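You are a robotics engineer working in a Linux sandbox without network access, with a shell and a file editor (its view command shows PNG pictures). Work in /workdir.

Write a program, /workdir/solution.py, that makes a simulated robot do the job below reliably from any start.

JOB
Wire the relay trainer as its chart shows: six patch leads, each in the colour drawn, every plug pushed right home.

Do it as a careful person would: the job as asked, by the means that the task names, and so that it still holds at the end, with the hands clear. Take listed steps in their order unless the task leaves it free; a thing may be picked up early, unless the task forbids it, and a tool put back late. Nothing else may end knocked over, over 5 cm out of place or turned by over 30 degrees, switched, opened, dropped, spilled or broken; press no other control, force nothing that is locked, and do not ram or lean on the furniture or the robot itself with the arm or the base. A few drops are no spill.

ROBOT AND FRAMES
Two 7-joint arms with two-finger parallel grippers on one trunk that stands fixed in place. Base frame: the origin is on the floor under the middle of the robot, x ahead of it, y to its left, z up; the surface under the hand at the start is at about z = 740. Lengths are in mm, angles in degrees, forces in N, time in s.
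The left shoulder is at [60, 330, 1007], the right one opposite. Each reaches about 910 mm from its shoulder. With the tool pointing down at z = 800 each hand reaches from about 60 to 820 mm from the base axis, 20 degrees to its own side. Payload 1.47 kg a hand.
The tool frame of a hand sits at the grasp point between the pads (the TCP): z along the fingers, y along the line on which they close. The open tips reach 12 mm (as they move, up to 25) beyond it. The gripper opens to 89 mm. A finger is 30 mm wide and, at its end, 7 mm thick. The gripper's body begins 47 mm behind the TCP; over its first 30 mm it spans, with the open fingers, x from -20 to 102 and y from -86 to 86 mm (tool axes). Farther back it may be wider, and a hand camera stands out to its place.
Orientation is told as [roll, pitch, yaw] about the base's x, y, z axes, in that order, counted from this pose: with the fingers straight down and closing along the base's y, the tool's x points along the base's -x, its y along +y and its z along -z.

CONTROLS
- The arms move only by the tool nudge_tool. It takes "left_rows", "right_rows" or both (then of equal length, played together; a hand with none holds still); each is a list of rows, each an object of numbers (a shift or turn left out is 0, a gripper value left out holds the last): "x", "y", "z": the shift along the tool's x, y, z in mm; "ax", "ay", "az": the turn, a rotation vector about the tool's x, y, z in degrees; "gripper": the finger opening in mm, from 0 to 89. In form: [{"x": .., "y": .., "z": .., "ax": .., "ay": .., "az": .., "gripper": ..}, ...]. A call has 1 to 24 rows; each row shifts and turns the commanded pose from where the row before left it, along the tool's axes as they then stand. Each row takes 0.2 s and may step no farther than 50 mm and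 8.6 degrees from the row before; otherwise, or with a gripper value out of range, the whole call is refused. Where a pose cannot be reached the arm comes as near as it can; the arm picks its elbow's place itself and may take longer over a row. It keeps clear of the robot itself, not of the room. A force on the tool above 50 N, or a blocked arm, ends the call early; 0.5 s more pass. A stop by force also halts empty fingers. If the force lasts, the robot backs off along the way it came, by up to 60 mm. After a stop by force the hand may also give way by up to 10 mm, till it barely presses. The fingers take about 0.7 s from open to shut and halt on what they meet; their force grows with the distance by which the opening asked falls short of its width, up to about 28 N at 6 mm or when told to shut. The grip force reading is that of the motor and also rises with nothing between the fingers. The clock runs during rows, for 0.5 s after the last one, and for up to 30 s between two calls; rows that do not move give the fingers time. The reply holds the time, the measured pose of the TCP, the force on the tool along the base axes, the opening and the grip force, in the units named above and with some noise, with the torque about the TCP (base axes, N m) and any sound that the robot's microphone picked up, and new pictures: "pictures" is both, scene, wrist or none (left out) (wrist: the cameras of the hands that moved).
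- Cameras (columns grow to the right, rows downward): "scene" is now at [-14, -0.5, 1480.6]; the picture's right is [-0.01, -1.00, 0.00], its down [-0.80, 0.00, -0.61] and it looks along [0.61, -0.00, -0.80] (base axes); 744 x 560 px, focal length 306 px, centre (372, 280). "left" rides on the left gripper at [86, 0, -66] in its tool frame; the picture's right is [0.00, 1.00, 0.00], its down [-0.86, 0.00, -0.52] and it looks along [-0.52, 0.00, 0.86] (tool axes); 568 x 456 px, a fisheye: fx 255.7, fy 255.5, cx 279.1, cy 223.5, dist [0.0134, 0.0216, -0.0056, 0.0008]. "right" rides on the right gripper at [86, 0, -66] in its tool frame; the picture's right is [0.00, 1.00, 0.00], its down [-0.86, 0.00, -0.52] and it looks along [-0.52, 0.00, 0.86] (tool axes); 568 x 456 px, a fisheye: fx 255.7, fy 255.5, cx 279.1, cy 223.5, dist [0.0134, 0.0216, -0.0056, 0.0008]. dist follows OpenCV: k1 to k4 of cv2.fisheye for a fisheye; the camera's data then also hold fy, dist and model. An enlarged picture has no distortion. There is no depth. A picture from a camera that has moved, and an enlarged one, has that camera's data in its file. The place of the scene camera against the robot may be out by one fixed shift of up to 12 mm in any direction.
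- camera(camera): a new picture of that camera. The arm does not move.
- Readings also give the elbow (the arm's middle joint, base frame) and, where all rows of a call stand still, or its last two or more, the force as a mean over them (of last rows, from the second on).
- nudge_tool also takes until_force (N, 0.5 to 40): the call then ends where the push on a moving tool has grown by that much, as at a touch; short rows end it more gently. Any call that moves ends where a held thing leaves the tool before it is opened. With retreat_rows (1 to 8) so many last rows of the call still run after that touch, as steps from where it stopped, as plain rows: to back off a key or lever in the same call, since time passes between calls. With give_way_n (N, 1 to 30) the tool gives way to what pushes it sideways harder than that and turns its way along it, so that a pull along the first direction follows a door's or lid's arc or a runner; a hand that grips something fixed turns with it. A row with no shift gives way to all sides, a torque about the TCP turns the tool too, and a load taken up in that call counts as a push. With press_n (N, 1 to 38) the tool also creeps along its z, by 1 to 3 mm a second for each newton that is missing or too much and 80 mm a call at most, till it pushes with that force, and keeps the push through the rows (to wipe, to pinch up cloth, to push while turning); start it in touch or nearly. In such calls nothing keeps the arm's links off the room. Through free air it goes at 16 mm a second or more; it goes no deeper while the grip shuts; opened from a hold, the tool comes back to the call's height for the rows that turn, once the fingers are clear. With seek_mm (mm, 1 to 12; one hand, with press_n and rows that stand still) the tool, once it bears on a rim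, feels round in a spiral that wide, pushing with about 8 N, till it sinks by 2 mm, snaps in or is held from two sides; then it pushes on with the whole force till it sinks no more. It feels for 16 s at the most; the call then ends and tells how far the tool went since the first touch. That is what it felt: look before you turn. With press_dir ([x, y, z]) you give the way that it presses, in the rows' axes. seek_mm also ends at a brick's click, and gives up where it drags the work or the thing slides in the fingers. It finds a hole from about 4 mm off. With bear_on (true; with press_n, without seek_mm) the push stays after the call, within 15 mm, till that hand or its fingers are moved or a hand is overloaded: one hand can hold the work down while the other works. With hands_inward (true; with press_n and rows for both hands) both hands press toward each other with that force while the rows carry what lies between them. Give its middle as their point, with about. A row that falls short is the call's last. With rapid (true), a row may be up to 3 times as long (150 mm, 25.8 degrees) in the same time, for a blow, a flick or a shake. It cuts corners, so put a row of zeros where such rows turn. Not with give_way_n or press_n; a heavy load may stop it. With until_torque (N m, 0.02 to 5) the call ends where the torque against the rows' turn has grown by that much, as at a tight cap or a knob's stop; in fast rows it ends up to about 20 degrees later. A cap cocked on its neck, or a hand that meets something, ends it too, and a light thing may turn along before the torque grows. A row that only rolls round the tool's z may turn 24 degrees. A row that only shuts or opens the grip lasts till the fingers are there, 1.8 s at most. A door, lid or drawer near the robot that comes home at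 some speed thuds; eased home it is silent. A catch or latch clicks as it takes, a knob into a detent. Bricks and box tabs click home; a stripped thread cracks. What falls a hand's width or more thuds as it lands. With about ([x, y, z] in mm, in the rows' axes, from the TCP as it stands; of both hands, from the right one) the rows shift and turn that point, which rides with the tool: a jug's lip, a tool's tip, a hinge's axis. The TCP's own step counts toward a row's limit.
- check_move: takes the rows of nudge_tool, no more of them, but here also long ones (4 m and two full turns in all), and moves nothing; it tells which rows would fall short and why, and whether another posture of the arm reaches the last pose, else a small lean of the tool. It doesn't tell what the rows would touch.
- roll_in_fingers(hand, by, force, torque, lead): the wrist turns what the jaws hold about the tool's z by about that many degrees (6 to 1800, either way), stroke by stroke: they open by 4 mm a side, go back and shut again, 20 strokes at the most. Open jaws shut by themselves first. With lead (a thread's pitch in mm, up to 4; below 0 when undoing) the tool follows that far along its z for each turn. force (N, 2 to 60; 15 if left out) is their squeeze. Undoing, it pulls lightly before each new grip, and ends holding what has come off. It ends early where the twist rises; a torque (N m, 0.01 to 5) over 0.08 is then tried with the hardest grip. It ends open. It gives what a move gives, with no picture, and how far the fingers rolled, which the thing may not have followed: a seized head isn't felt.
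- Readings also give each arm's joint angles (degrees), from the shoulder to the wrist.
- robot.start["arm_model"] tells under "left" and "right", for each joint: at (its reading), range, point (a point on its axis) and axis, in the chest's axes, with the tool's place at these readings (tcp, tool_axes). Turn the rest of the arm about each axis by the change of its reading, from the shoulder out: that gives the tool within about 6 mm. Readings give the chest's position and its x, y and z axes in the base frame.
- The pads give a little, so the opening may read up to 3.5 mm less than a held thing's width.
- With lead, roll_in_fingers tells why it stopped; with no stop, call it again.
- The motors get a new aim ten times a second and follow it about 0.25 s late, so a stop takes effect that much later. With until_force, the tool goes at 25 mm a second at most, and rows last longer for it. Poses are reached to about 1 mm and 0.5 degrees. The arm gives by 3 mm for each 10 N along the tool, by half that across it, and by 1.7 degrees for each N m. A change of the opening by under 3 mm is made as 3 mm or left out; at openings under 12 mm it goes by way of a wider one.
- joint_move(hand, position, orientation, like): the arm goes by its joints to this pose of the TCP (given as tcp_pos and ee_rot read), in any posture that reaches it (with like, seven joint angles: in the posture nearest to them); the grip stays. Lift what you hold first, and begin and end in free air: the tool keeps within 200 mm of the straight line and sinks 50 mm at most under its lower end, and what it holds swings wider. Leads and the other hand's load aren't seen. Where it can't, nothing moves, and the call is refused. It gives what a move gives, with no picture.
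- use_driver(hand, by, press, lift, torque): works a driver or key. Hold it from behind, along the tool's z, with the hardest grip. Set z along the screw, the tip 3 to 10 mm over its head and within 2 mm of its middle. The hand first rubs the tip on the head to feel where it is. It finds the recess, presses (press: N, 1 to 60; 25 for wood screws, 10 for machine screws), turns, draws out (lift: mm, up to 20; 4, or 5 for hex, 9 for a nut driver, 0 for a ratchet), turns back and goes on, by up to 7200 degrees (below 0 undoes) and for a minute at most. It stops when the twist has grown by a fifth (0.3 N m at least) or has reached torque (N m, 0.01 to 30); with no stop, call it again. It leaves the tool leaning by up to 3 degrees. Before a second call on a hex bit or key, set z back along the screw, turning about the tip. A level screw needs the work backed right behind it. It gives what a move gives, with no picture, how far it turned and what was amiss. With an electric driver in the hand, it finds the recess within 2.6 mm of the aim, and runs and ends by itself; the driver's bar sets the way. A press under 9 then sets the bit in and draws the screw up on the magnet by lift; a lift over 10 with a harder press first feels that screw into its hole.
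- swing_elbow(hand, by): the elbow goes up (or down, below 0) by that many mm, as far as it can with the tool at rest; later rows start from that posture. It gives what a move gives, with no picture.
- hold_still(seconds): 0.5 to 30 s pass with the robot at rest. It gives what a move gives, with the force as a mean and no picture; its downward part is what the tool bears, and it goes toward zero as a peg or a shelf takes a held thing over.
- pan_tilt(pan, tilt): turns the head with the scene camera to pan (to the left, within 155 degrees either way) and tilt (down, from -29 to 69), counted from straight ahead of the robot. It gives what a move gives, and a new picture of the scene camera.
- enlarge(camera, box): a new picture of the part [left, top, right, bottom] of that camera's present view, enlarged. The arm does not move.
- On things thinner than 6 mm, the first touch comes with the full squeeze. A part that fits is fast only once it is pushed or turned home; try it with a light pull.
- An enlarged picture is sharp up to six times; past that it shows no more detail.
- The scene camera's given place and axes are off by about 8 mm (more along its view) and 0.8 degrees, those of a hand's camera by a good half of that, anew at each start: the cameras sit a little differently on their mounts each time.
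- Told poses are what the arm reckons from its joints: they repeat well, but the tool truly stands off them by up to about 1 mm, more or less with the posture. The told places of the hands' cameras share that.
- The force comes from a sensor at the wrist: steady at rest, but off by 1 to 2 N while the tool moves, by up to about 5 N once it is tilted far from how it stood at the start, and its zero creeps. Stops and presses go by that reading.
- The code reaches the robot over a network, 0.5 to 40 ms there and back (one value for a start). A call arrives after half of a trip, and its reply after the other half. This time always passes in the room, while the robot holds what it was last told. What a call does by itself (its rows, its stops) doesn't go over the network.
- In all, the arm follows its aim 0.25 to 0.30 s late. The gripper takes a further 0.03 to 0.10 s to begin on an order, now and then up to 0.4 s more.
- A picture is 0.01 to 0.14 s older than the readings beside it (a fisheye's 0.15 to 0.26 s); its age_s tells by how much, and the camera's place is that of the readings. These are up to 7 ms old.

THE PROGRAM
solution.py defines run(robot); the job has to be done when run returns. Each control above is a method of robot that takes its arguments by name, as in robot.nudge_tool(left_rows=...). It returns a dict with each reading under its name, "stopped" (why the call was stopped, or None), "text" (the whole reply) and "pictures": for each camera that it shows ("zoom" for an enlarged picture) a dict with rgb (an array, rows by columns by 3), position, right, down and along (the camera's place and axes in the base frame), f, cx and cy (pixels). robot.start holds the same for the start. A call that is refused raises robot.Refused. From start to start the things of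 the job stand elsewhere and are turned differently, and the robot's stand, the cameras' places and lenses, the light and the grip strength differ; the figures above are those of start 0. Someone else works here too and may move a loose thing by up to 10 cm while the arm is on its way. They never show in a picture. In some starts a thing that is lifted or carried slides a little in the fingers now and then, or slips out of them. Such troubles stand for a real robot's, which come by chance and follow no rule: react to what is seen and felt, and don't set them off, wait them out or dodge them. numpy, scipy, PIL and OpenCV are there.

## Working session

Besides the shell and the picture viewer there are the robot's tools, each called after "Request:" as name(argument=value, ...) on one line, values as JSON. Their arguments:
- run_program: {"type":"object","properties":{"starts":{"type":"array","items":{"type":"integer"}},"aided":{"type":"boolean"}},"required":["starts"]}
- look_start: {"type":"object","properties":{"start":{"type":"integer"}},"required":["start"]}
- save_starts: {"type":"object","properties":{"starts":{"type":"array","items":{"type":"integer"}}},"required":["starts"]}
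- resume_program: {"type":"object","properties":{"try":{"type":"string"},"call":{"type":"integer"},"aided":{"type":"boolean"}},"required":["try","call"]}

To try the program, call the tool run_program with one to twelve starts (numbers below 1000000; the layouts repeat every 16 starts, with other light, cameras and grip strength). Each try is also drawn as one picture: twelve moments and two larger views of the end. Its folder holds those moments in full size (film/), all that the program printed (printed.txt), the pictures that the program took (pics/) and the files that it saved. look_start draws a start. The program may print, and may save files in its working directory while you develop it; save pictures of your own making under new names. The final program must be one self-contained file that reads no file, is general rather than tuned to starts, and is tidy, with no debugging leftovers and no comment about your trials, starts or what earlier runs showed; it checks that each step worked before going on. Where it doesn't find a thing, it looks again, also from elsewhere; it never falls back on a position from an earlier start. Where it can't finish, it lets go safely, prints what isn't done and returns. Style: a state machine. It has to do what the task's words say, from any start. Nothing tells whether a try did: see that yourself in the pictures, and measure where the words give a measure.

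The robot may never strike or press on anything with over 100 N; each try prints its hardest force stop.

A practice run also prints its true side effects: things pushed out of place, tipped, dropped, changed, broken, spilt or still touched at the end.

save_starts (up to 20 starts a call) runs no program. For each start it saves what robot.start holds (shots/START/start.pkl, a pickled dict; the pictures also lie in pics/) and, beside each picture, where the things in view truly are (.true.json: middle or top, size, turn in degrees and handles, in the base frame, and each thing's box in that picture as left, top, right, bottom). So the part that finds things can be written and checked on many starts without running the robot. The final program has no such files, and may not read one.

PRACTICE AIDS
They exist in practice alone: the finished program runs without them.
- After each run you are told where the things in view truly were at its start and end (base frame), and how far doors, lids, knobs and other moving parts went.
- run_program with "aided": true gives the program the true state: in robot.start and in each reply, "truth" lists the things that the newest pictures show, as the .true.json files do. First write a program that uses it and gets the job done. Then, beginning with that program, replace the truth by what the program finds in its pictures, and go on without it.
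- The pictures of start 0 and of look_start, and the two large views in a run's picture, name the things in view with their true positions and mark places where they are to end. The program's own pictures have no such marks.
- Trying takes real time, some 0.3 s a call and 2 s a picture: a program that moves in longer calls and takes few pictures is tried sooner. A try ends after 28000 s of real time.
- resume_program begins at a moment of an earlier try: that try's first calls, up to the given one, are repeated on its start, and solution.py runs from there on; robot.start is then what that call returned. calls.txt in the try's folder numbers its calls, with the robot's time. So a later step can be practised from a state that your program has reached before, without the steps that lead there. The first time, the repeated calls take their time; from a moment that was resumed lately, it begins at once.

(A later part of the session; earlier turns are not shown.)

```bash
cd /workdir/dev; ls; wc -l src/*; cat src/0_head.py src/1_view.py
```

```text
base.py
brief.sh
build.sh
cal0.pkl
cal_exp.py
cam.py
crop.py
dbg.py
debug.py
e1.py
e10.py
e11.py
e12.py
e13.py
e14.py
e15.py
e16.py
e17.py
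e18.py
e19.py
e2.py
e20.py
e21.py
e22.py
e23.py
e24.py
e3.py
e4.py
e5.py
e6.py
e7.py
e8.py
e9.py
ed.py
edge.py
exp_head.py
fake.py
kin.py
last.sh
lib.py
lim.py
log.sh
m1.py
m2.py
mont.py
p0.pkl
pecks.py
poses.py
sol_015.py
src
src_014
src_015
src_018
t1.py
t2.py
t3.py
t4.py
t5.py
t6.py
u1.py
u2.py
u3.py
u4.py
u5.py
  171 src/0_head.py
  200 src/1_view.py
  247 src/2_plugs.py
   78 src/3_chart.py
  173 src/4_arm.py
  113 src/5_hand.py
  334 src/6_plan.py
  643 src/7_job.py
 1959 total
"""Wire the relay trainer as its chart shows.

The job is a state machine (class Job). It finds the trainer, reads the chart and then, plug by
plug, finds, picks, carries, starts and seats, checking each step before it goes on.
Lengths are in mm, angles in degrees, forces in N.
"""
import itertools
from dataclasses import dataclass

import cv2
import numpy as np
from scipy.optimize import least_squares
from scipy.sparse import coo_matrix
from scipy.sparse.csgraph import dijkstra
from scipy.spatial.transform import Rotation

# The trainer, in its own frame: origin amid the panel at the height of the socket collars,
# x towards its back, y to its left.
SOCKETS = {
    "+1": (-8.9, 150.7), "+2": (-8.9, 105.7), "S3": (-8.9, 45.6), "A1": (-8.9, -11.4),
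    "11": (-8.9, -55.2), "X1": (-8.9, -151.3),
    "-1": (-70.9, 150.7), "-2": (-70.9, 105.7), "S4": (-70.9, 45.6), "A2": (-70.9, -11.4),
    "12": (-70.9, -55.2), "14": (-70.9, -99.3), "X2": (-70.9, -151.3),
}
SOCKETS = {name: np.array([x, y, 0.0]) for name, (x, y) in SOCKETS.items()}
COLLAR_RADIUS = 9.3
PANEL_LEVEL = -1.3
COLLAR_FLOOR = -0.8
TABLE_LEVEL = -46.3
TRAINER_BLOCKS = [  # x from, x to, y from, y to, top
    (-110, 110, -180, 180, PANEL_LEVEL),
    (43, 104, 90, 174, 33),      # supply
    (58, 92, 29, 63, 22),        # button
    (58, 94, -94, -16, 66),      # relay
    (58, 92, -168, -134, 22),    # lamp
]
NOMINAL_TABLE = 740.0
NEAREST_PLACE = 370.0  # no plug is laid down nearer to the robot
CHART_SCALE = 1.08
CHART_TILT = 22.0
SYMBOL_RADIUS = 12.5
LEAD_COUNT = 6

# A plug, by the distance from the tip of its pin.
PIN_END, BODY_MIDDLE, SHOULDER, TAIL = 16.0, 31.5, 47.5, 59.0
PINCHED_AT = 38.0
BODY_RADIUS = 6.5
PROFILE = np.array([  # distance, radius
    (-0.01, 0), (0, 1.2), (1.5, 2), (16.2, 2), (16.21, 5.45), (18.5, 6.5), (45.1, 6.5), (48.1, 4.1),
    (48.11, 3.3), (59, 2.85), (59.01, 1.75), (75, 1.75), (75.01, 0)])
PART_ENDS = [16.205, 48.105, 59.005]       # between pin, body, sleeve and cord
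PART_COLOURED = np.array([0, 1, 0, 1, 0])  # these four, and the background
CORD_SPAN = 310.0   # how far apart the two tails of a lead may be held,
SLACK_SPAN = 245.0  # and how far before one drags the other
HANG_HEIGHT = 445.0  # of the tool over the table, for a lead to hang free,
HANG_AHEAD = 50.0    # and how far to the camera's side it then hangs
COLOURS = ("red", "yellow", "blue")

# In the tool's frame: the camera, and the place on the fingers' lower edge that pushes a plug home.
HAND_CAMERA = np.array([86.0, 0, -66])
FINGER_EDGE = np.array([-15.0, 0, 16])
# For the left hand, over the panel: the tool's place, the camera's side and the pitch.
CALIBRATION_POSES = [((-50, 110, 135), -90, 0), ((-130, 120, 140), 0, 0), ((-130, 0, 150), 0, 0),
                     ((-20, 60, 130), 180, 0), ((-70, 20, 95), -25, 65), ((-110, 130, 95), -15, 65)]
# Where the pin feels for a bore: along the fingers and across them.
PECKS = [(0, 0), (-2.6, 0), (2.6, 0), (-1.3, 2.3), (1.3, -2.3), (1.3, 2.3), (-1.3, -2.3), (-5, 0), (5, 0)]

UP = np.array([0.0, 0.0, 1.0])
TOOL_DOWN = np.diag([-1.0, 1.0, -1.0])


# ---------------------------------------------------------------- geometry

def unit(v):
    return v / np.maximum(np.linalg.norm(v, axis=-1, keepdims=True), 1e-9)


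def distance(a, b):
    return np.linalg.norm(np.subtract(a, b), axis=-1)


def turn(rotvec):
    return Rotation.from_rotvec(rotvec, degrees=True).as_matrix()


def turn_of(matrix):
    return Rotation.from_matrix(matrix).as_rotvec(degrees=True)


def direction(azimuth, elevation=0.0):
    a, e = np.radians(azimuth), np.radians(elevation)
    return np.array([np.cos(a) * np.cos(e), np.sin(a) * np.cos(e), np.sin(e)])


def azimuth_of(v):
    return np.degrees(np.arctan2(v[1], v[0]))


def elevation_of(v):
    return np.degrees(np.arctan2(v[2], np.hypot(v[0], v[1])))


def tool_axes(camera_side, pitch):
    """Tool axes with the camera on that side (an azimuth) and the fingers raised towards it by
    `pitch` from straight down; below 0 the hand leans over the camera's side."""
    return turn(UP * (camera_side - 180)) @ TOOL_DOWN @ turn([0, pitch, 0])


def lattice(*ticks):
    """All combinations of these values, one to a row."""
    return np.stack(np.meshgrid(*ticks, indexing="ij"), -1).reshape(-1, len(ticks))


def grid(xs, ys):
    """Points (x, y, 0) with x along the rows and y along the columns."""
    x, y = np.meshgrid(xs, ys, indexing="ij")
    return np.stack([x, y, np.zeros_like(x)], -1).astype(float)


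@dataclass
class Frame:
    origin: np.ndarray
    axes: np.ndarray

    def out(self, points):
        return np.asarray(points, float) @ self.axes.T + self.origin

    def into(self, points):
        return (np.asarray(points, float) - self.origin) @ self.axes

    def shifted(self, by):
        return Frame(self.origin + by, self.axes)

    @property
    def yaw(self):
        return azimuth_of(self.axes[:, 1]) - 90


@dataclass
class Rod:
    """Where a plug is: the tip of its pin and the way that the pin points."""
    tip: np.ndarray
    axis: np.ndarray

    @staticmethod
    def around(middle, axis):
        return Rod(middle + BODY_MIDDLE * axis, axis)

    def at(self, along):
        return self.tip - np.multiply.outer(along, self.axis)

    @property
    def middle(self):
        return self.at(BODY_MIDDLE)

    def flipped(self):
        return Rod.around(self.middle, -self.axis)

    def out(self, frame):
        return Rod(frame.out(self.tip), frame.axes @ self.axis)

    def into(self, frame):
        return Rod(frame.into(self.tip), self.axis @ frame.axes)

    def rings(self, profile, count=24):
        """Points on circles round the axis, given as (distance from the tip, radius)."""
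        side = unit(np.cross(self.axis, np.eye(3)[np.argmin(np.abs(self.axis))]))
        angles = np.linspace(0, 2 * np.pi, count, endpoint=False)[:, None]
        circle = np.cos(angles) * side + np.sin(angles) * np.cross(self.axis, side)
        return np.concatenate([self.at(along) + radius * circle for along, radius in profile])


# ---------------------------------------------------------------- pictures

class View:
    """A picture with its camera. `mount` holds the axes of what carries the camera and `error`
    the camera's true shift and turn against its told place, in these axes."""

    def __init__(self, picture, mount, error):
        self.picture, self.mount = picture, mount
        self.rgb = picture["rgb"]
        u, _, vt = np.linalg.svd(np.array([picture[k] for k in ("right", "down", "along")]).T)
        self.frame = Frame(np.array(picture["position"]) + mount @ error[:3],
                           turn(mount @ error[3:]) @ u @ vt)
        self.focal = np.array([picture["f"], picture.get("fy", picture["f"])])
        self.centre = np.array([picture["cx"], picture["cy"]])
        self.fisheye = picture["dist"] if picture.get("model") == "fisheye" else None

    def corrected(self, error):
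        return View(self.picture, self.mount, error)

    def project(self, points):
        q = self.frame.into(points)
        if self.fisheye is None:
            return q[..., :2] / np.maximum(q[..., 2:], 1e-3) * self.focal + self.centre
        off_axis = np.hypot(q[..., 0], q[..., 1]) + 1e-9
        angle = np.arctan2(off_axis, q[..., 2])
        bent = angle * np.polyval([*self.fisheye[::-1], 1.0], np.minimum(angle, 1.4) ** 2)
        return q[..., :2] * (bent / off_axis)[..., None] * self.focal + self.centre

    def shows(self, points, border=2):
        pixels = self.project(points)
        inside = np.all((pixels >= border) & (pixels < np.array(self.rgb.shape[1::-1]) - border), -1)
        if self.fisheye is not None:
            inside &= distance(pixels, self.centre) < 1.08 * self.focal[0] - border
        return inside

    def pixels_per_mm(self, point):
        return self.focal[0] / distance(point, self.frame.origin)

    def sample(self, points, image=None):
        """The picture, or an image of its size, at a two-dimensional array of points."""
        pixels = np.clip(self.project(points), -1e4, 1e4).astype(np.float32)
        return cv2.remap(self.rgb if image is None else image, pixels[..., 0], pixels[..., 1],
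                         cv2.INTER_LINEAR)

    def box_round(self, points, least=45):
        """A box for enlarging, of the picture's proportions, that holds these points."""
        pixels = self.project(points).reshape(-1, 2)
        size = np.array(self.rgb.shape[1::-1])
        shape = size / size[0] if self.fisheye is None else np.ones(2)
        half = shape * max(least, np.max(np.ptp(pixels, axis=0) / 2 / shape))
        half = np.minimum(half, size / 2 - 1)
        middle = np.clip((pixels.min(0) + pixels.max(0)) / 2, half, size - half)
        return [int(v) for v in (*(middle - half), *(middle + half))]


def lightness(rgb):
    """High on white and grey, low on black and on any strong colour."""
    return rgb.min(-1).astype(np.float32)


def tint(rgb, colour):
    """How strongly each pixel has that colour: about 0 on grey and 0.7 on a lead."""
    r, g, b = np.moveaxis(rgb.astype(np.float32), -1, 0)
    if colour == "red":
        excess = r - np.maximum(g, b) - np.maximum(g - b, 0)
    elif colour == "yellow":
        excess = np.minimum(np.minimum(r, g) - b, 2.5 * g - 1.2 * r - b)
    else:
        excess = np.minimum(b - r, 2.5 * (b - g))
    return np.maximum(excess, 0) / (np.maximum(np.maximum(r, g), b) + 15)


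def disc(diameter):
    size = max(1, int(round(diameter))) | 1
    return cv2.getStructuringElement(cv2.MORPH_ELLIPSE, (size, size))


def best_match(image, template):
    """Score of the template's best place, and its offset (row, column) from the image's middle."""
    scores = cv2.matchTemplate(image, template, cv2.TM_CCOEFF_NORMED)
    peak = np.array(np.unravel_index(np.argmax(scores), scores.shape))
    offset = peak - (np.array(scores.shape) - 1) / 2
    if np.any(peak == 0) or np.any(peak == np.array(scores.shape) - 1):
        return 0.0, offset
    top = scores[tuple(peak)]
    for axis, step in enumerate(np.eye(2, dtype=int)):
        before, after = scores[tuple(peak - step)], scores[tuple(peak + step)]
        offset[axis] += (before - after) / min(2 * (before + after - 2 * top), -1e-6)
    return float(top), offset


def span(half, step):
    return np.arange(-round(half / step), round(half / step) + 1) * step


# ---------------------------------------------------------------- the panel

def draw_collars(points, centres):
    gap = np.min([distance(points, centre) for centre in centres], axis=0)
    return np.clip(gap - COLLAR_RADIUS + 0.5, 0, 1).astype(np.float32)


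def find_socket_field(view, frames, reach):
    """Of these planes, the one on which the view best shows the pattern of the sockets, within
    `reach` (x, y) of its origin. Gives the score and the frame, shifted onto the pattern."""
    step, middle = 2.0, np.array([-40.0, 0.0, 0.0])
    template = draw_collars(grid(span(46, step), span(166, step)) + middle, SOCKETS.values())
    points = grid(span(46 + reach[0], step), span(166 + reach[1], step)) + middle
    light = cv2.GaussianBlur(np.log(lightness(view.rgb) + 30), (0, 0), 0.8)
    found = []
    for frame in frames:
        flat = view.sample(frame.out(points), light)
        flat = flat - cv2.morphologyEx(flat, cv2.MORPH_CLOSE, np.ones((15, 15)))
        score, offset = best_match(flat, template)
        found.append((score, Frame(frame.out([*offset * step, 0]), frame.axes)))
    return max(found, key=lambda item: item[0])


def find_collars(view, frame, reach, least):
    """Where the view shows the sockets' collars, as points in the frame's plane."""
    step = 0.5
    template = draw_collars(grid(span(13, step), span(13, step)), [np.zeros(3)])
    window = grid(span(13 + reach, step), span(13 + reach, step))
    light = lightness(view.rgb)
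    found = {}
    for name in SOCKETS:
        score, offset = best_match(view.sample(frame.out(window + SOCKETS[name]), light), template)
        point = frame.out(SOCKETS[name] + [*offset * step, 0])
        if score > least and view.shows(point, border=15):
            found[name] = point
    return found


def fit_panel(views, panel, error, move_panel):
    """Fit the error of the views' camera, and the panel's place with it, to the collars seen. Each view
    may be a little off on its own. Gives the error, the panel, and the views that fit well, each with
    the panel as it shows it."""
    sightings = []
    for view in views:
        view = view.corrected(error)
        _, seen = find_socket_field(
            view, [Frame(panel.origin, turn(UP * a) @ panel.axes) for a in (-3, 0, 3)], (40, 40))
        collars = find_collars(view, seen, reach=10, least=0.88)
        if len(collars) >= 4:
            sightings.append((view, [SOCKETS[name] for name in collars], view.project(list(collars.values()))))

    def unpack(x):
        frame = Frame(panel.origin + x[6:9], turn(UP * x[9]) @ panel.axes)
        return frame, [(view.corrected(x[:6]), frame.shifted(shift))
                       for (view, _, _), shift in zip(sightings, x[10:].reshape(-1, 3))]

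    def misfits(x):
        return [(view.project(frame.out(places)) - pixels).ravel() / view.pixels_per_mm(panel.origin)
                for (view, frame), (_, places, pixels) in zip(unpack(x)[1], sightings)]

    weights = np.repeat([0.06, 1, 0.001 if move_panel else 100, 0.5], [3, 3, 4, 3 * len(sightings)])
    fit = least_squares(lambda x: np.concatenate([*misfits(x), x * weights]),
                        np.r_[error, np.zeros(len(weights) - 6)], loss="soft_l1", f_scale=0.3).x
    frame, pairs = unpack(fit)
    return fit[:6], frame, [pair for pair, misfit in zip(pairs, misfits(fit)) if np.median(np.abs(misfit)) < 0.8]


class PanelMap:
    """A flat picture of the bare panel, by which it is found again among plugs and cords."""
    STEP = 0.5
    MARKS = [place + [shift, 0, 0] for place in SOCKETS.values() for shift in (0, -21)] + [
        np.array([25.0, y, 0]) for y in (145, 108, 45, -55, -151)]

    def __init__(self, sightings):
        face = grid(span(110, self.STEP), span(180, self.STEP)) + PANEL_LEVEL * UP
        layers = [np.where(view.shows(panel.out(face)), lightness(view.sample(panel.out(face))), np.nan)
                  for view, panel in sightings]
        layers = np.array([layer / np.nanpercentile(layer, 70) for layer in layers])
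        self.image = np.ma.median(np.ma.masked_invalid(layers), axis=0).filled(1).astype(np.float32)

    def locate(self, view, panel, reach):
        """The panel's frame as the view shows it, within `reach` of the given one, or None."""
        thin = 1 if reach < 20 else 2
        step = self.STEP * thin
        light = lightness(view.rgb)
        window = grid(span(12 + reach, step), span(18 + reach, step)) + PANEL_LEVEL * UP
        known, seen = [], []
        for mark in self.MARKS:
            row, column = (mark[:2] + [110, 180]) / self.STEP
            patch = cv2.getRectSubPix(self.image, (73, 49), (column, row))[::thin, ::thin]
            score, offset = best_match(view.sample(panel.out(window + mark), light), patch)
            if score > 0.72:
                known.append(mark[:2])
                seen.append(mark[:2] + offset * step)
        if len(known) < 3:
            return None
        move, agree = cv2.estimateAffinePartial2D(np.array(known), np.array(seen),
                                                  ransacReprojThreshold=2.0 * thin)
        if move is None or agree.sum() < 2 + thin or abs(np.hypot(*move[:, 0]) - 1) > 0.03:
            return None
        known, seen = (np.array(points)[agree.ravel() > 0].mean(0) for points in (known, seen))
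        axes = turn(UP * azimuth_of(move[:, 0]))
        return Frame(panel.out(np.r_[seen, 0] - axes @ np.r_[known, 0]), panel.axes @ axes)
```

```bash
cd /workdir/dev; cat src/2_plugs.py; cat e24.py; cat ed.py; cat build.sh; cat debug.py
```

```text
# ---------------------------------------------------------------- loose plugs

OUTWARDS = np.array([direction(a)[:2] for a in range(0, 360, 15)])


def tail_evidence(view, colour, rod):
    """Above 0 where the view shows the white sleeve and the cord at the rod's tail, not its tip."""
    def evidence(rod):
        across = unit(np.cross(rod.axis, rod.middle - view.frame.origin))
        sleeve = rod.at(np.arange(51.0, 57))[:, None] + np.outer(span(2, 1), across)
        cord = rod.at(np.arange(64.0, 71))[:, None] + np.outer(span(4, 1), across)
        return (lightness(view.sample(sleeve)).mean() / 255
                + tint(view.sample(cord), colour).max(1).mean())
    return evidence(rod) - evidence(rod.flipped())


def spot_plugs(view, colour, points, usable):
    """Rough places of the plugs of a colour, from the picture laid onto a grid of points 1 mm apart."""
    flat = view.sample(points, tint(view.rgb, colour)) * usable
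    thick = cv2.morphologyEx(cv2.morphologyEx(flat, cv2.MORPH_CLOSE, disc(3)), cv2.MORPH_OPEN, disc(9))
    count, labels = cv2.connectedComponents((thick > 0.25).astype(np.uint8))
    rods = []
    for label in range(1, count):
        blob = labels == label
        blob &= thick > 0.55 * thick[blob].max()
        if 170 < blob.sum() < 1500:
            cloud = points[blob]
            axis = np.linalg.svd(cloud[:, :2] - cloud[:, :2].mean(0), full_matrices=False)[2][0]
            rod = Rod.around(np.median(cloud, axis=0), np.r_[axis, 0])
            rods.append(rod if tail_evidence(view, colour, rod) > 0 else rod.flipped())
    return rods


def body_outline(view, colour, rod):
    """How far the picture's plug body near the rod extends in each direction, in pixels, or None."""
    scale = view.pixels_per_mm(rod.middle)
    middle = view.project(rod.middle)
    if not view.shows(rod.middle, border=12 * scale):
        return None
    magnify = 4 / scale  # the cut-out has four pixels to the millimetre
    shift = np.c_[magnify * np.eye(2), 140 - magnify * middle]
    strength = cv2.warpAffine(tint(view.rgb, colour), shift, (281, 281), flags=cv2.INTER_LINEAR)
    strength = cv2.GaussianBlur(strength, (0, 0), 1.0)
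    level = np.percentile(strength[116:165, 116:165], 85)
    if level < 0.25:
        return None
    mask = cv2.morphologyEx((strength > 0.52 * level).astype(np.uint8), cv2.MORPH_CLOSE, disc(15))
    count, labels, _, centres = cv2.connectedComponentsWithStats(
        cv2.morphologyEx(mask, cv2.MORPH_OPEN, disc(25)))
    if count < 2:
        return None
    body = (labels == 1 + np.argmin(distance(centres[1:], [140, 140]))).astype(np.uint8)
    pixels = np.argwhere(cv2.dilate(body, disc(7)) & mask)[:, ::-1]
    return (((pixels - 140) / magnify + middle) @ OUTWARDS.T).max(0)


def fit_plug(sightings, guess, trust_height):
    """The rod whose body best fits the outlines, given with their views, and the misfit in mm."""
    def unpack(x):
        return Rod.around(x[:3], direction(x[3], x[4]))

    def misfits(x):
        rings = unpack(x).rings(PROFILE[4:8])
        return np.concatenate([
            ((view.project(rings) @ OUTWARDS.T).max(0) - outline) / view.pixels_per_mm(x[:3]) + x[5]
            for view, outline in sightings])

    start = np.r_[guess.middle, azimuth_of(guess.axis), elevation_of(guess.axis), 0]
    weights = np.array([0, 0, 10, 0, 3, 3] if trust_height else [0, 0, 0.01, 0, 0.02, 3])
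    fit = least_squares(lambda x: np.r_[misfits(x), (x - start) * weights], start,
                        loss="soft_l1", f_scale=0.5, x_scale=[1, 1, 1, 4, 4, 1], max_nfev=40)
    return unpack(fit.x), np.sqrt(np.mean(misfits(fit.x) ** 2))


def plug_edges(rod, eye, held):
    """Points where the eye sees an edge of the plug, the directions across these edges, and whether
    the lead's colour lies on that side (1), on the other (-1) or need not lie on either (0).
    The pads hide the flanks of a held plug, and its front end mirrors the panel."""
    near = unit(np.cross(rod.axis, np.cross(eye - rod.middle, rod.axis)))
    side = np.cross(rod.axis, near)
    angles = np.radians(np.arange(0, 360, 12))[:, None]
    circle = np.cos(angles) * near + np.sin(angles) * side
    rings = PROFILE[[1, 3, 4, 5, 6, 7, 8, 9, 10]]
    lengths = np.r_[3:16:2, 20:45:2.5, 49.5:59:1.5]
    flank = np.interp(lengths, *PROFILE.T)[:, None] * side
    points = np.concatenate([rod.at(along) + radius * circle for along, radius in rings]
                            + [rod.at(lengths) + flank, rod.at(lengths) - flank])
    tangents = np.concatenate([np.cross(rod.axis, circle)] * len(rings) + [[rod.axis] * 2 * len(lengths)])
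    rays = unit(points - eye)
    normals = unit(np.cross(rays, tangents))

    def part_seen(through):
        samples = through[:, None] + np.arange(-35, 35, 0.2)[:, None] * rays[:, None] - rod.tip
        along = -samples @ rod.axis
        inside = np.sum(samples ** 2, -1) - along ** 2 < np.interp(along, *PROFILE.T) ** 2
        first = along[np.arange(len(through)), inside.argmax(1)]
        return np.where(inside.any(1), np.searchsorted(PART_ENDS, first), len(PART_ENDS) + 1)

    ahead, behind = part_seen(points + 0.15 * normals), part_seen(points - 0.15 * normals)
    edge, signs = ahead != behind, PART_COLOURED[ahead] - PART_COLOURED[behind]
    if held:
        edge &= np.abs((points - rod.tip) @ side) < 4.8
        signs *= (points - rod.middle) @ rod.axis < 0
    return points[edge], normals[edge], signs[edge]


def lead_contrast(view, colour, blur):
    """An image that is high on the lead's colour and low on white."""
    return cv2.GaussianBlur(tint(view.rgb, colour) - lightness(view.rgb) / 255, (0, 0), blur)


def edge_strength(view, image, points, normals, signs, width):
    step = view.sample(points + width * normals, image) - view.sample(points - width * normals, image)
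    return np.where(signs == 0, np.abs(step), signs * step)


def trace_plug(view, colour, rod, expected, stiffness, held=False):
    """Move the rod onto the plug's edges. The matrix `stiffness` acts on how far its middle and its
    axis are from the expected ones. Gives the rod and the share of its edges that were found."""
    image = lead_contrast(view, colour, 0.8)
    width = max(0.25, 0.8 / view.pixels_per_mm(rod.middle))
    for reach in 2.5, 1.8, 1.2, 0.8, 0.8:
        points, normals, signs = plug_edges(rod, view.frame.origin, held)
        offsets = span(reach, 0.1)
        strength = edge_strength(view, image, points[:, None] + offsets[:, None] * normals[:, None],
                                 normals[:, None], signs[:, None], width)
        best = np.argmax(strength * (1 - 0.3 * (offsets / reach) ** 2), axis=1)
        clear = np.clip(strength.max(1) / 0.2, 0, 1) * (best > 0) * (best < len(offsets) - 1) * view.shows(points)
        rows = np.c_[normals, normals * ((points - rod.middle) @ rod.axis)[:, None]]
        drift = np.r_[rod.middle - expected.middle, rod.axis - expected.axis]
        change = np.zeros(6)
        for _ in range(6):
            trust = clear / np.hypot(1, (rows @ change - offsets[best]) / (0.25 * reach)) ** 1.5
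            change = np.linalg.lstsq(np.vstack([rows * trust[:, None], stiffness, np.r_[0, 0, 0, 1e3 * rod.axis]]),
                                     np.r_[offsets[best] * trust, -stiffness @ drift, 0], rcond=None)[0]
        rod = Rod.around(rod.middle + change[:3], unit(rod.axis + change[3:]))
    return rod, np.mean((clear > 0.25) & (np.abs(rows @ change - offsets[best]) < 0.4))


def likely_plugs(views, colour, guesses, held=False):
    """Guesses are a rod, moves to try with it and a penalty for each. Gives each rod after the move
    with which it best fits the edges in the views, the best rod first."""
    images = [lead_contrast(view, colour, max(0.3 * view.pixels_per_mm(guesses[0][0].middle), 0.6)) for view in views]
    found = []
    for rod, moves, penalties in guesses:
        score = -penalties
        for view, image in zip(views, images):
            points, normals, signs = plug_edges(rod, view.frame.origin, held)
            width = max(0.45, 0.9 / view.pixels_per_mm(rod.middle))
            strength = edge_strength(view, image, points + moves[:, None], normals, signs, width)
            score = score + np.clip(strength, -0.1, 0.3).mean(1)
        found.append((score.max(), Rod(rod.tip + moves[score.argmax()], rod.axis)))
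    return [rod for _, rod in sorted(found, key=lambda item: -item[0])]


def measure_lying_plug(far, close, colour, rough):
    """The plug's place from two views, and the share of its edges that were found. It may lie flat,
    or rest on its front end with the tail lifted by the cord, or lean on something."""
    moves = lattice(span(12, 1.0), span(12, 1.0), [0])
    guesses = []
    for swing, dip in lattice(span(12, 4.0), range(0, 31, 6)):
        axis = direction(azimuth_of(rough.axis) + swing, -dip)
        lowest = Rod.around(np.zeros(3), axis).rings(PROFILE[1:7])[:, 2].min()
        guesses.append((Rod.around(rough.middle - (BODY_RADIUS + lowest) * UP, axis), moves, 0.0003 * dip))
    starts = [likely_plugs([far, close], colour, guesses)[0],
              likely_plugs([close], colour, [guess for guess in guesses if guess[2] == 0])[0]]
    resting = [trace_plug(close, colour, start, start, np.diag([0.03, 0.03, 2, 1, 1, 60])) for start in starts]
    sightings = [(view, body_outline(view, colour, rough)) for view in (far, close)]
    if all(outline is not None for _, outline in sightings):
        starts.append(fit_plug(sightings, rough, trust_height=False)[0])
    free = [trace_plug(close, colour, start, start, np.diag([0.05] * 3 + [1] * 3)) for start in starts]
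    rod, share = max([(rod, share + 0.08) for rod, share in resting] + free, key=lambda fit: fit[1])
    return Rod(rod.tip + np.clip(rough.middle[2] - rod.middle[2], 0, 4) * UP, rod.axis), share


def measure_held_plug(view, colour, tool, expected):
    """How the plug sits between the fingers, in the tool's frame, and the share of its edges found.
    It may have turned about the pinch and slid, more readily along itself than across."""
    expected, closing = expected.out(tool), tool.axes[:, 1]
    shifts = lattice(span(16, 0.8), span(8, 0.8), span(4, 1.0))
    guesses = []
    for pitch in span(42, 3.0):
        axis = turn(closing * pitch) @ expected.axis
        guesses.append((Rod(expected.at(PINCHED_AT) + PINCHED_AT * axis, axis),
                        shifts @ [axis, np.cross(axis, closing), closing],
                        np.abs(shifts) @ [0.0006, 0.002, 0] + 0.0003 * abs(pitch)))
    fits = []
    for rod in likely_plugs([view], colour, guesses, held=True)[:3]:
        across = np.cross(rod.axis, closing)
        stiffness = np.array([np.r_[0.4 * across, 0.4 * (BODY_MIDDLE - PINCHED_AT) * across],
                              np.r_[0.05 * rod.axis, 0, 0, 0], np.r_[0, 0, 0, across], np.r_[0, 0, 0, 30 * closing]])
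        fits.append(trace_plug(view, colour, rod, expected, stiffness, held=True))
    rod, share = max(fits, key=lambda fit: fit[1])
    return rod.into(tool), share


def measure_standing_plug(view, colour, seated):
    """How far the plug in a socket stands proud, the share of its edges that were found, and the
    share of its body that shows its colour."""
    moves = lattice([0], span(1.5, 0.5), np.arange(-3, 12, 0.5))
    guess = likely_plugs([view], colour, [(seated, moves, 0)])[0]
    rod, share = trace_plug(view, colour, guess, guess, np.diag([30, 0.3, 0.03, 300, 300, 0]))
    body = seated.rings([(along, 4) for along in range(30, 45, 2)])
    return (rod.tip - seated.tip)[2], share, np.mean(tint(view.sample(body[None]), colour) > 0.2)


def trace_cord(views, colour, rod, step=5.0, count=30):
    """Follow the cord from the rod's tail, along the smooth curve that the views agree on best.
    Gives points a step apart, and for each the number of views that show the cord there."""
    images = [cv2.GaussianBlur(np.minimum(tint(view.rgb, colour), 0.5), (0, 0), 1.0) for view in views]

    def seen_at(points):
        return np.array([view.sample(points, image) for view, image in zip(views, images)])

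    bends = lattice(*[span(0.3, 0.15)] * 3)
    paths = (rod.at(TAIL + 3) + lattice(span(9, 1.5), span(9, 1.5), np.arange(-4, 26, 1.5)))[:, None]
    headings, scores = np.tile(-rod.axis, (len(paths), 1)), seen_at(paths).sum(0)[:, 0]
    for _ in range(count):
        cells = np.rint(np.c_[paths[:, -1], 5 * headings])[np.argsort(-scores)]
        keep = np.argsort(-scores)[np.sort(np.unique(cells, axis=0, return_index=True)[1])[:300]]
        ways = unit(headings[keep, None] + bends)
        points = paths[keep, -1:] + step * ways
        scores = (scores[keep, None] + seen_at(points).sum(0)
                  - 1.5 * distance(ways, headings[keep, None]) ** 2).ravel()
        paths = np.concatenate([np.repeat(paths[keep], len(bends), axis=0), points.reshape(-1, 1, 3)], 1)
        headings = ways.reshape(-1, 3)
    path = paths[np.argmax(scores)]
    return path, (seen_at(path[None])[:, 0] > 0.22).sum(0)


def cord_distances(view, points, usable, colour, rods):
    """For each pair of rods, a cost of getting from tail to tail that is low along a cord."""
    flat = (view.sample(points, tint(view.rgb, colour)) * usable)
    flat = cv2.dilate(flat, disc(3))[::3, ::3]
    places = points[::3, ::3].reshape(-1, 3)
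    toll = np.interp(flat, [0.08, 0.25], [30, 1]).ravel()
    index = np.arange(toll.size).reshape(flat.shape)
    a = np.concatenate([index[1:].ravel(), index[:, 1:].ravel()])
    b = np.concatenate([index[:-1].ravel(), index[:, :-1].ravel()])
    graph = coo_matrix((toll[a] + toll[b], (a, b)), shape=(toll.size,) * 2)
    tails = [np.argmin(distance(places, rod.at(TAIL + 4))) for rod in rods]
    for rod in rods:
        body = distance(places, rod.at(25.0)) < 22
        graph.data[body[a] | body[b]] = 60
    return dijkstra(graph.tocsr(), directed=False, indices=tails)[:, tails]

from fake import *
for k in range(12):
    r=f'018_start{k}'
    SS=[s for s in snaps(r,'calibrate')]; good=[]
    for side in 'right','left':
        own=[s for s in SS if s.args['camera']==side]
        e,p,g=fit_panel([s.view for s in own],own[0].bench.panel,np.zeros(6),True); good+=g
    M=PanelMap(good)
    s=[s for s in snaps(r,'read_chart')][1]
    e,_,g=fit_panel([s.view],p,np.zeros(6),False)
    s=list(snaps(r,'inspect'))[-1]; v=s.view.corrected(e); b=s.bench; new=M.locate(v,b.panel,8) or M.locate(v,b.panel,125)
    print(k,len(good),len(g),e.round(1),new and (new.origin-b.panel.origin).round(1)); b.panel=Frame(np.r_[new.origin[:2],p.origin[2]],new.axes)
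    R=np.array([measure_standing_plug(v,p.colour,b.seated(p.socket)) for p in b.plugs if p.socket])
    print('   ',' '.join(f'{a-np.median(R[:,0]):.1f}/{b_:.2f}/{c:.1f}' for a,b_,c in R))
    R=np.array([measure_standing_plug(v,c,b.seated(n)) for c in COLOURS for n in SOCKETS if n not in b.filled()]); print('    empty',R[:,1].max().round(2),R[:,2].max().round(2))
def sub(p, old, new, count=1):
    p='/workdir/dev/'+p; s=open(p).read()
    assert s.count(old)>=1, (p, old)
    open(p,'w').write(s.replace(old,new,count))
def between(p, a, b, new):
    p='/workdir/dev/'+p; s=open(p).read(); i=s.index(a); j=s.index(b,i) if b else len(s)
    open(p,'w').write(s[:i]+new+s[j:])
H,V,P,C,A,N,L,J=['src/'+n+'.py' for n in '0_head 1_view 2_plugs 3_chart 4_arm 5_hand 6_plan 7_job'.split()]
#!/bin/bash
# build.sh [debug-file] -> solution.py ; dev/lib.py is the importable copy
cd /workdir/dev
cat src/[0-9]_*.py > lib.py
if [ -n "$1" ]; then cat lib.py "$@" > ../solution.py; else cp lib.py ../solution.py; fi
python3 -m py_compile ../solution.py && wc -l lib.py


# ======================= development recorder (not part of the final program)
import pickle as _pk, time as _tm, functools as _ft, traceback as _tb, warnings as _w
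_w.filterwarnings('ignore')
np.set_printoptions(precision=1, suppress=True, linewidth=200)
class _Rec:
    def __init__(s, r):
        s.r = r; s.start = r.start; s.Refused = r.Refused; s.n = 0; s.job = None; s.state = ''; s.truth = None; s.t = 0
    def __getattr__(s, name):
        def f(**k):
            s.n += 1
            try: rep = getattr(s.r, name)(**k)
            except s.r.Refused as e:
                print(f'   #{s.n} {name} REFUSED {str(e)[:200]} {np.array(k.get("position",0))} {np.array(k.get("like",0))}'); raise
            s.t = rep.get('time_s', s.t)
            h = k.get('hand') or ('left' if 'left_rows' in k else 'right' if 'right_rows' in k else None)
            if h:
                opt = {a: b for a, b in k.items() if a in ('until_force', 'press_n')}
                heard = [l for l in rep['text'].split('\n') if l.startswith('heard')]
                q = np.round(rep[h + '_joint angles']).astype(int).tolist() if name == 'joint_move' else ''
                dq = int(np.abs(np.array(k['like']) - rep[h + '_joint angles']).max()) if 'like' in k else ''
                print(f"   #{s.n} {name[:5]} {h[0]} t{s.t:.0f} {rep[h+'_tcp_pos']} F{rep[h+'_force']} w{rep[h+'_gripper_width']} {'d%.1f' % (s.job.target[2] - s.job.held.out(Frame(np.array(rep[h+'_tcp_pos']), s.job.hand.pose.axes)).tip[2]) if s.state == 'start_plug' and s.job.held else ''} {opt or ''} {q} {dq} {heard or ''} {(rep['stopped'] or '')[:130]}")
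            if rep.get('pictures'):
                s.truth = rep.get('truth')
                j = s.job; b = j.bench
                snap = dict(state=s.state, call=name, args=k, reply=rep, poses={h.side: (h.pose.origin, h.pose.axes) for h in j.hands}, errors={h.side: h.error for h in j.hands}, scene_error=j.scene_error,
                            panel=b.panel and (b.panel.origin, b.panel.axes), chart=b.chart and (b.chart.origin, b.chart.axes),
                            plugs=[(p.colour, p.rod.tip, p.rod.axis, p.socket) for p in b.plugs],
                            plug=b.plugs.index(j.plug) if j.plug in b.plugs else None, socket=j.socket,
                            held=j.held and (j.held.tip, j.held.axis), hand=j.hand and j.hand.side)
                _pk.dump(snap, open(f'p{s.n:03d}_{s.state}.pkl', 'wb'))
            return rep
        return f
def _say(rod): return f'mid{rod.at(29.5)} az{azimuth_of(rod.axis):.0f} el{elevation_of(rod.axis):.0f}'
def _wrap(name):
    orig = getattr(Job, name)
    @_ft.wraps(orig)
    def g(self):
        R = self.robot; R.state = name; c0 = _tm.process_time()
        print(f'> {name}', (self.plug.colour, self.socket, _say(self.plug.rod)) if self.plug and name in ('find_plug', 'reach_plug', 'pinch_cord', 'pinch_plug', 'lay_aside') else '')
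        nxt = orig(self)
        if name == 'hoist': print('   landing', _say(self.plug.mate.rod))
        if name == 'seat_plug': print('   home', self.socket, self.plug.home, 'bias', self.hand.bias)
        if name == 'calibrate': print('  err', [h.error.round(2).tolist() for h in self.hands], self.bench.panel.origin, self.bench.panel.yaw)
        if name == 'read_chart': print('  ', self.wiring, self.scene_error, self.bench.chart.origin, self.bench.chart.yaw)
        if name == 'find_leads': print('  ', '; '.join(p.colour[0] + _say(p.rod) for p in self.bench.plugs))
        if name in ('reach_plug', 'pinch_cord') and self.pinch: print('  ', self.pinch.style, f'depth {self.pinch.depth:.1f} over {self.pinch.overhang:.0f}')
        if self.held and name in ('aim',): print('   held', self.held.tip, self.held.axis.round(3).tolist(), 'now', _say(self.held.out(self.hand.pose)), 'target', self.target)
        if R.truth and self.plug and name in ('find_plug', 'reach_plug', 'pinch_plug', 'aim'):
            ref = self.held.out(self.hand.pose).at(29.5) if self.held and name == 'aim' else self.plug.rod.at(29.5)
            T = R.truth['things'] if isinstance(R.truth, dict) else R.truth
            T = [t for t in T if t['name'] == self.plug.colour + ' plug']
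            if T:
                t = min(T, key=lambda t: distance(t['centre'], ref)); print('   truth', t['centre'], t.get('tilt'), 'est-truth', ref - t['centre'])
        if _tm.process_time() - c0 > 4: print(f'   cpu {_tm.process_time() - c0:.0f}')
        return nxt
    setattr(Job, name, g)
for _n, _f in list(vars(Job).items()):
    if callable(_f) and _f.__code__.co_argcount == 1 and _n not in ('run', 'holding', 'scene_plugs', 'depth', 'open_tasks', 'sinks', 'push_home', 'set_down', 'not_home'): _wrap(_n)
_sb = Job.setback
def _setback(self, what):
    print('  !! setback', self.setbacks, what); _sb(self, what)
Job.setback = _setback
Job.ROUNDS = 2
def _spy(name):
    orig = globals()[name]
    def g(*a, **k):
        r = orig(*a, **k); print(f'   {name} {_say(r[0])} share {r[1]:.2f}'); return r
    globals()[name] = g
_msp = measure_standing_plug
def measure_standing_plug(view, colour, rod):
    r = _msp(view, colour, rod); print('   standing', colour, rod.tip, np.round(r, 2).tolist()); return r
_spy('measure_lying_plug'); _spy('measure_held_plug')
def run(robot):
    import contextlib as _cl
    R = _Rec(robot); R.job = Job(R); t = _tm.time()
    with open('log.txt', 'w', buffering=1) as fh, _cl.redirect_stdout(fh):
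        try: R.job.run()
        except Exception: print(_tb.format_exc())
        print('END calls', R.n, 'sim', R.t, 'real', round(_tm.time() - t))
    L = open('log.txt').read().split('\n')
    print('home', sum(p.home for p in R.job.bench.plugs), 'setbacks', sum('!! setback' in l for l in L), [l[:60] for l in L if l.startswith(('Not done', 'Trace', 'Stuck'))])
_goto = Job.go_to
def _go_to(self, hand, *poses, **k):
    r = _goto(self, hand, *poses, **k)
    if self.robot.state == 'hoist':
        print('   hang', r, hand.pose.origin, self.socket, hand.joints.round())
    return r
Job.go_to = _go_to
```

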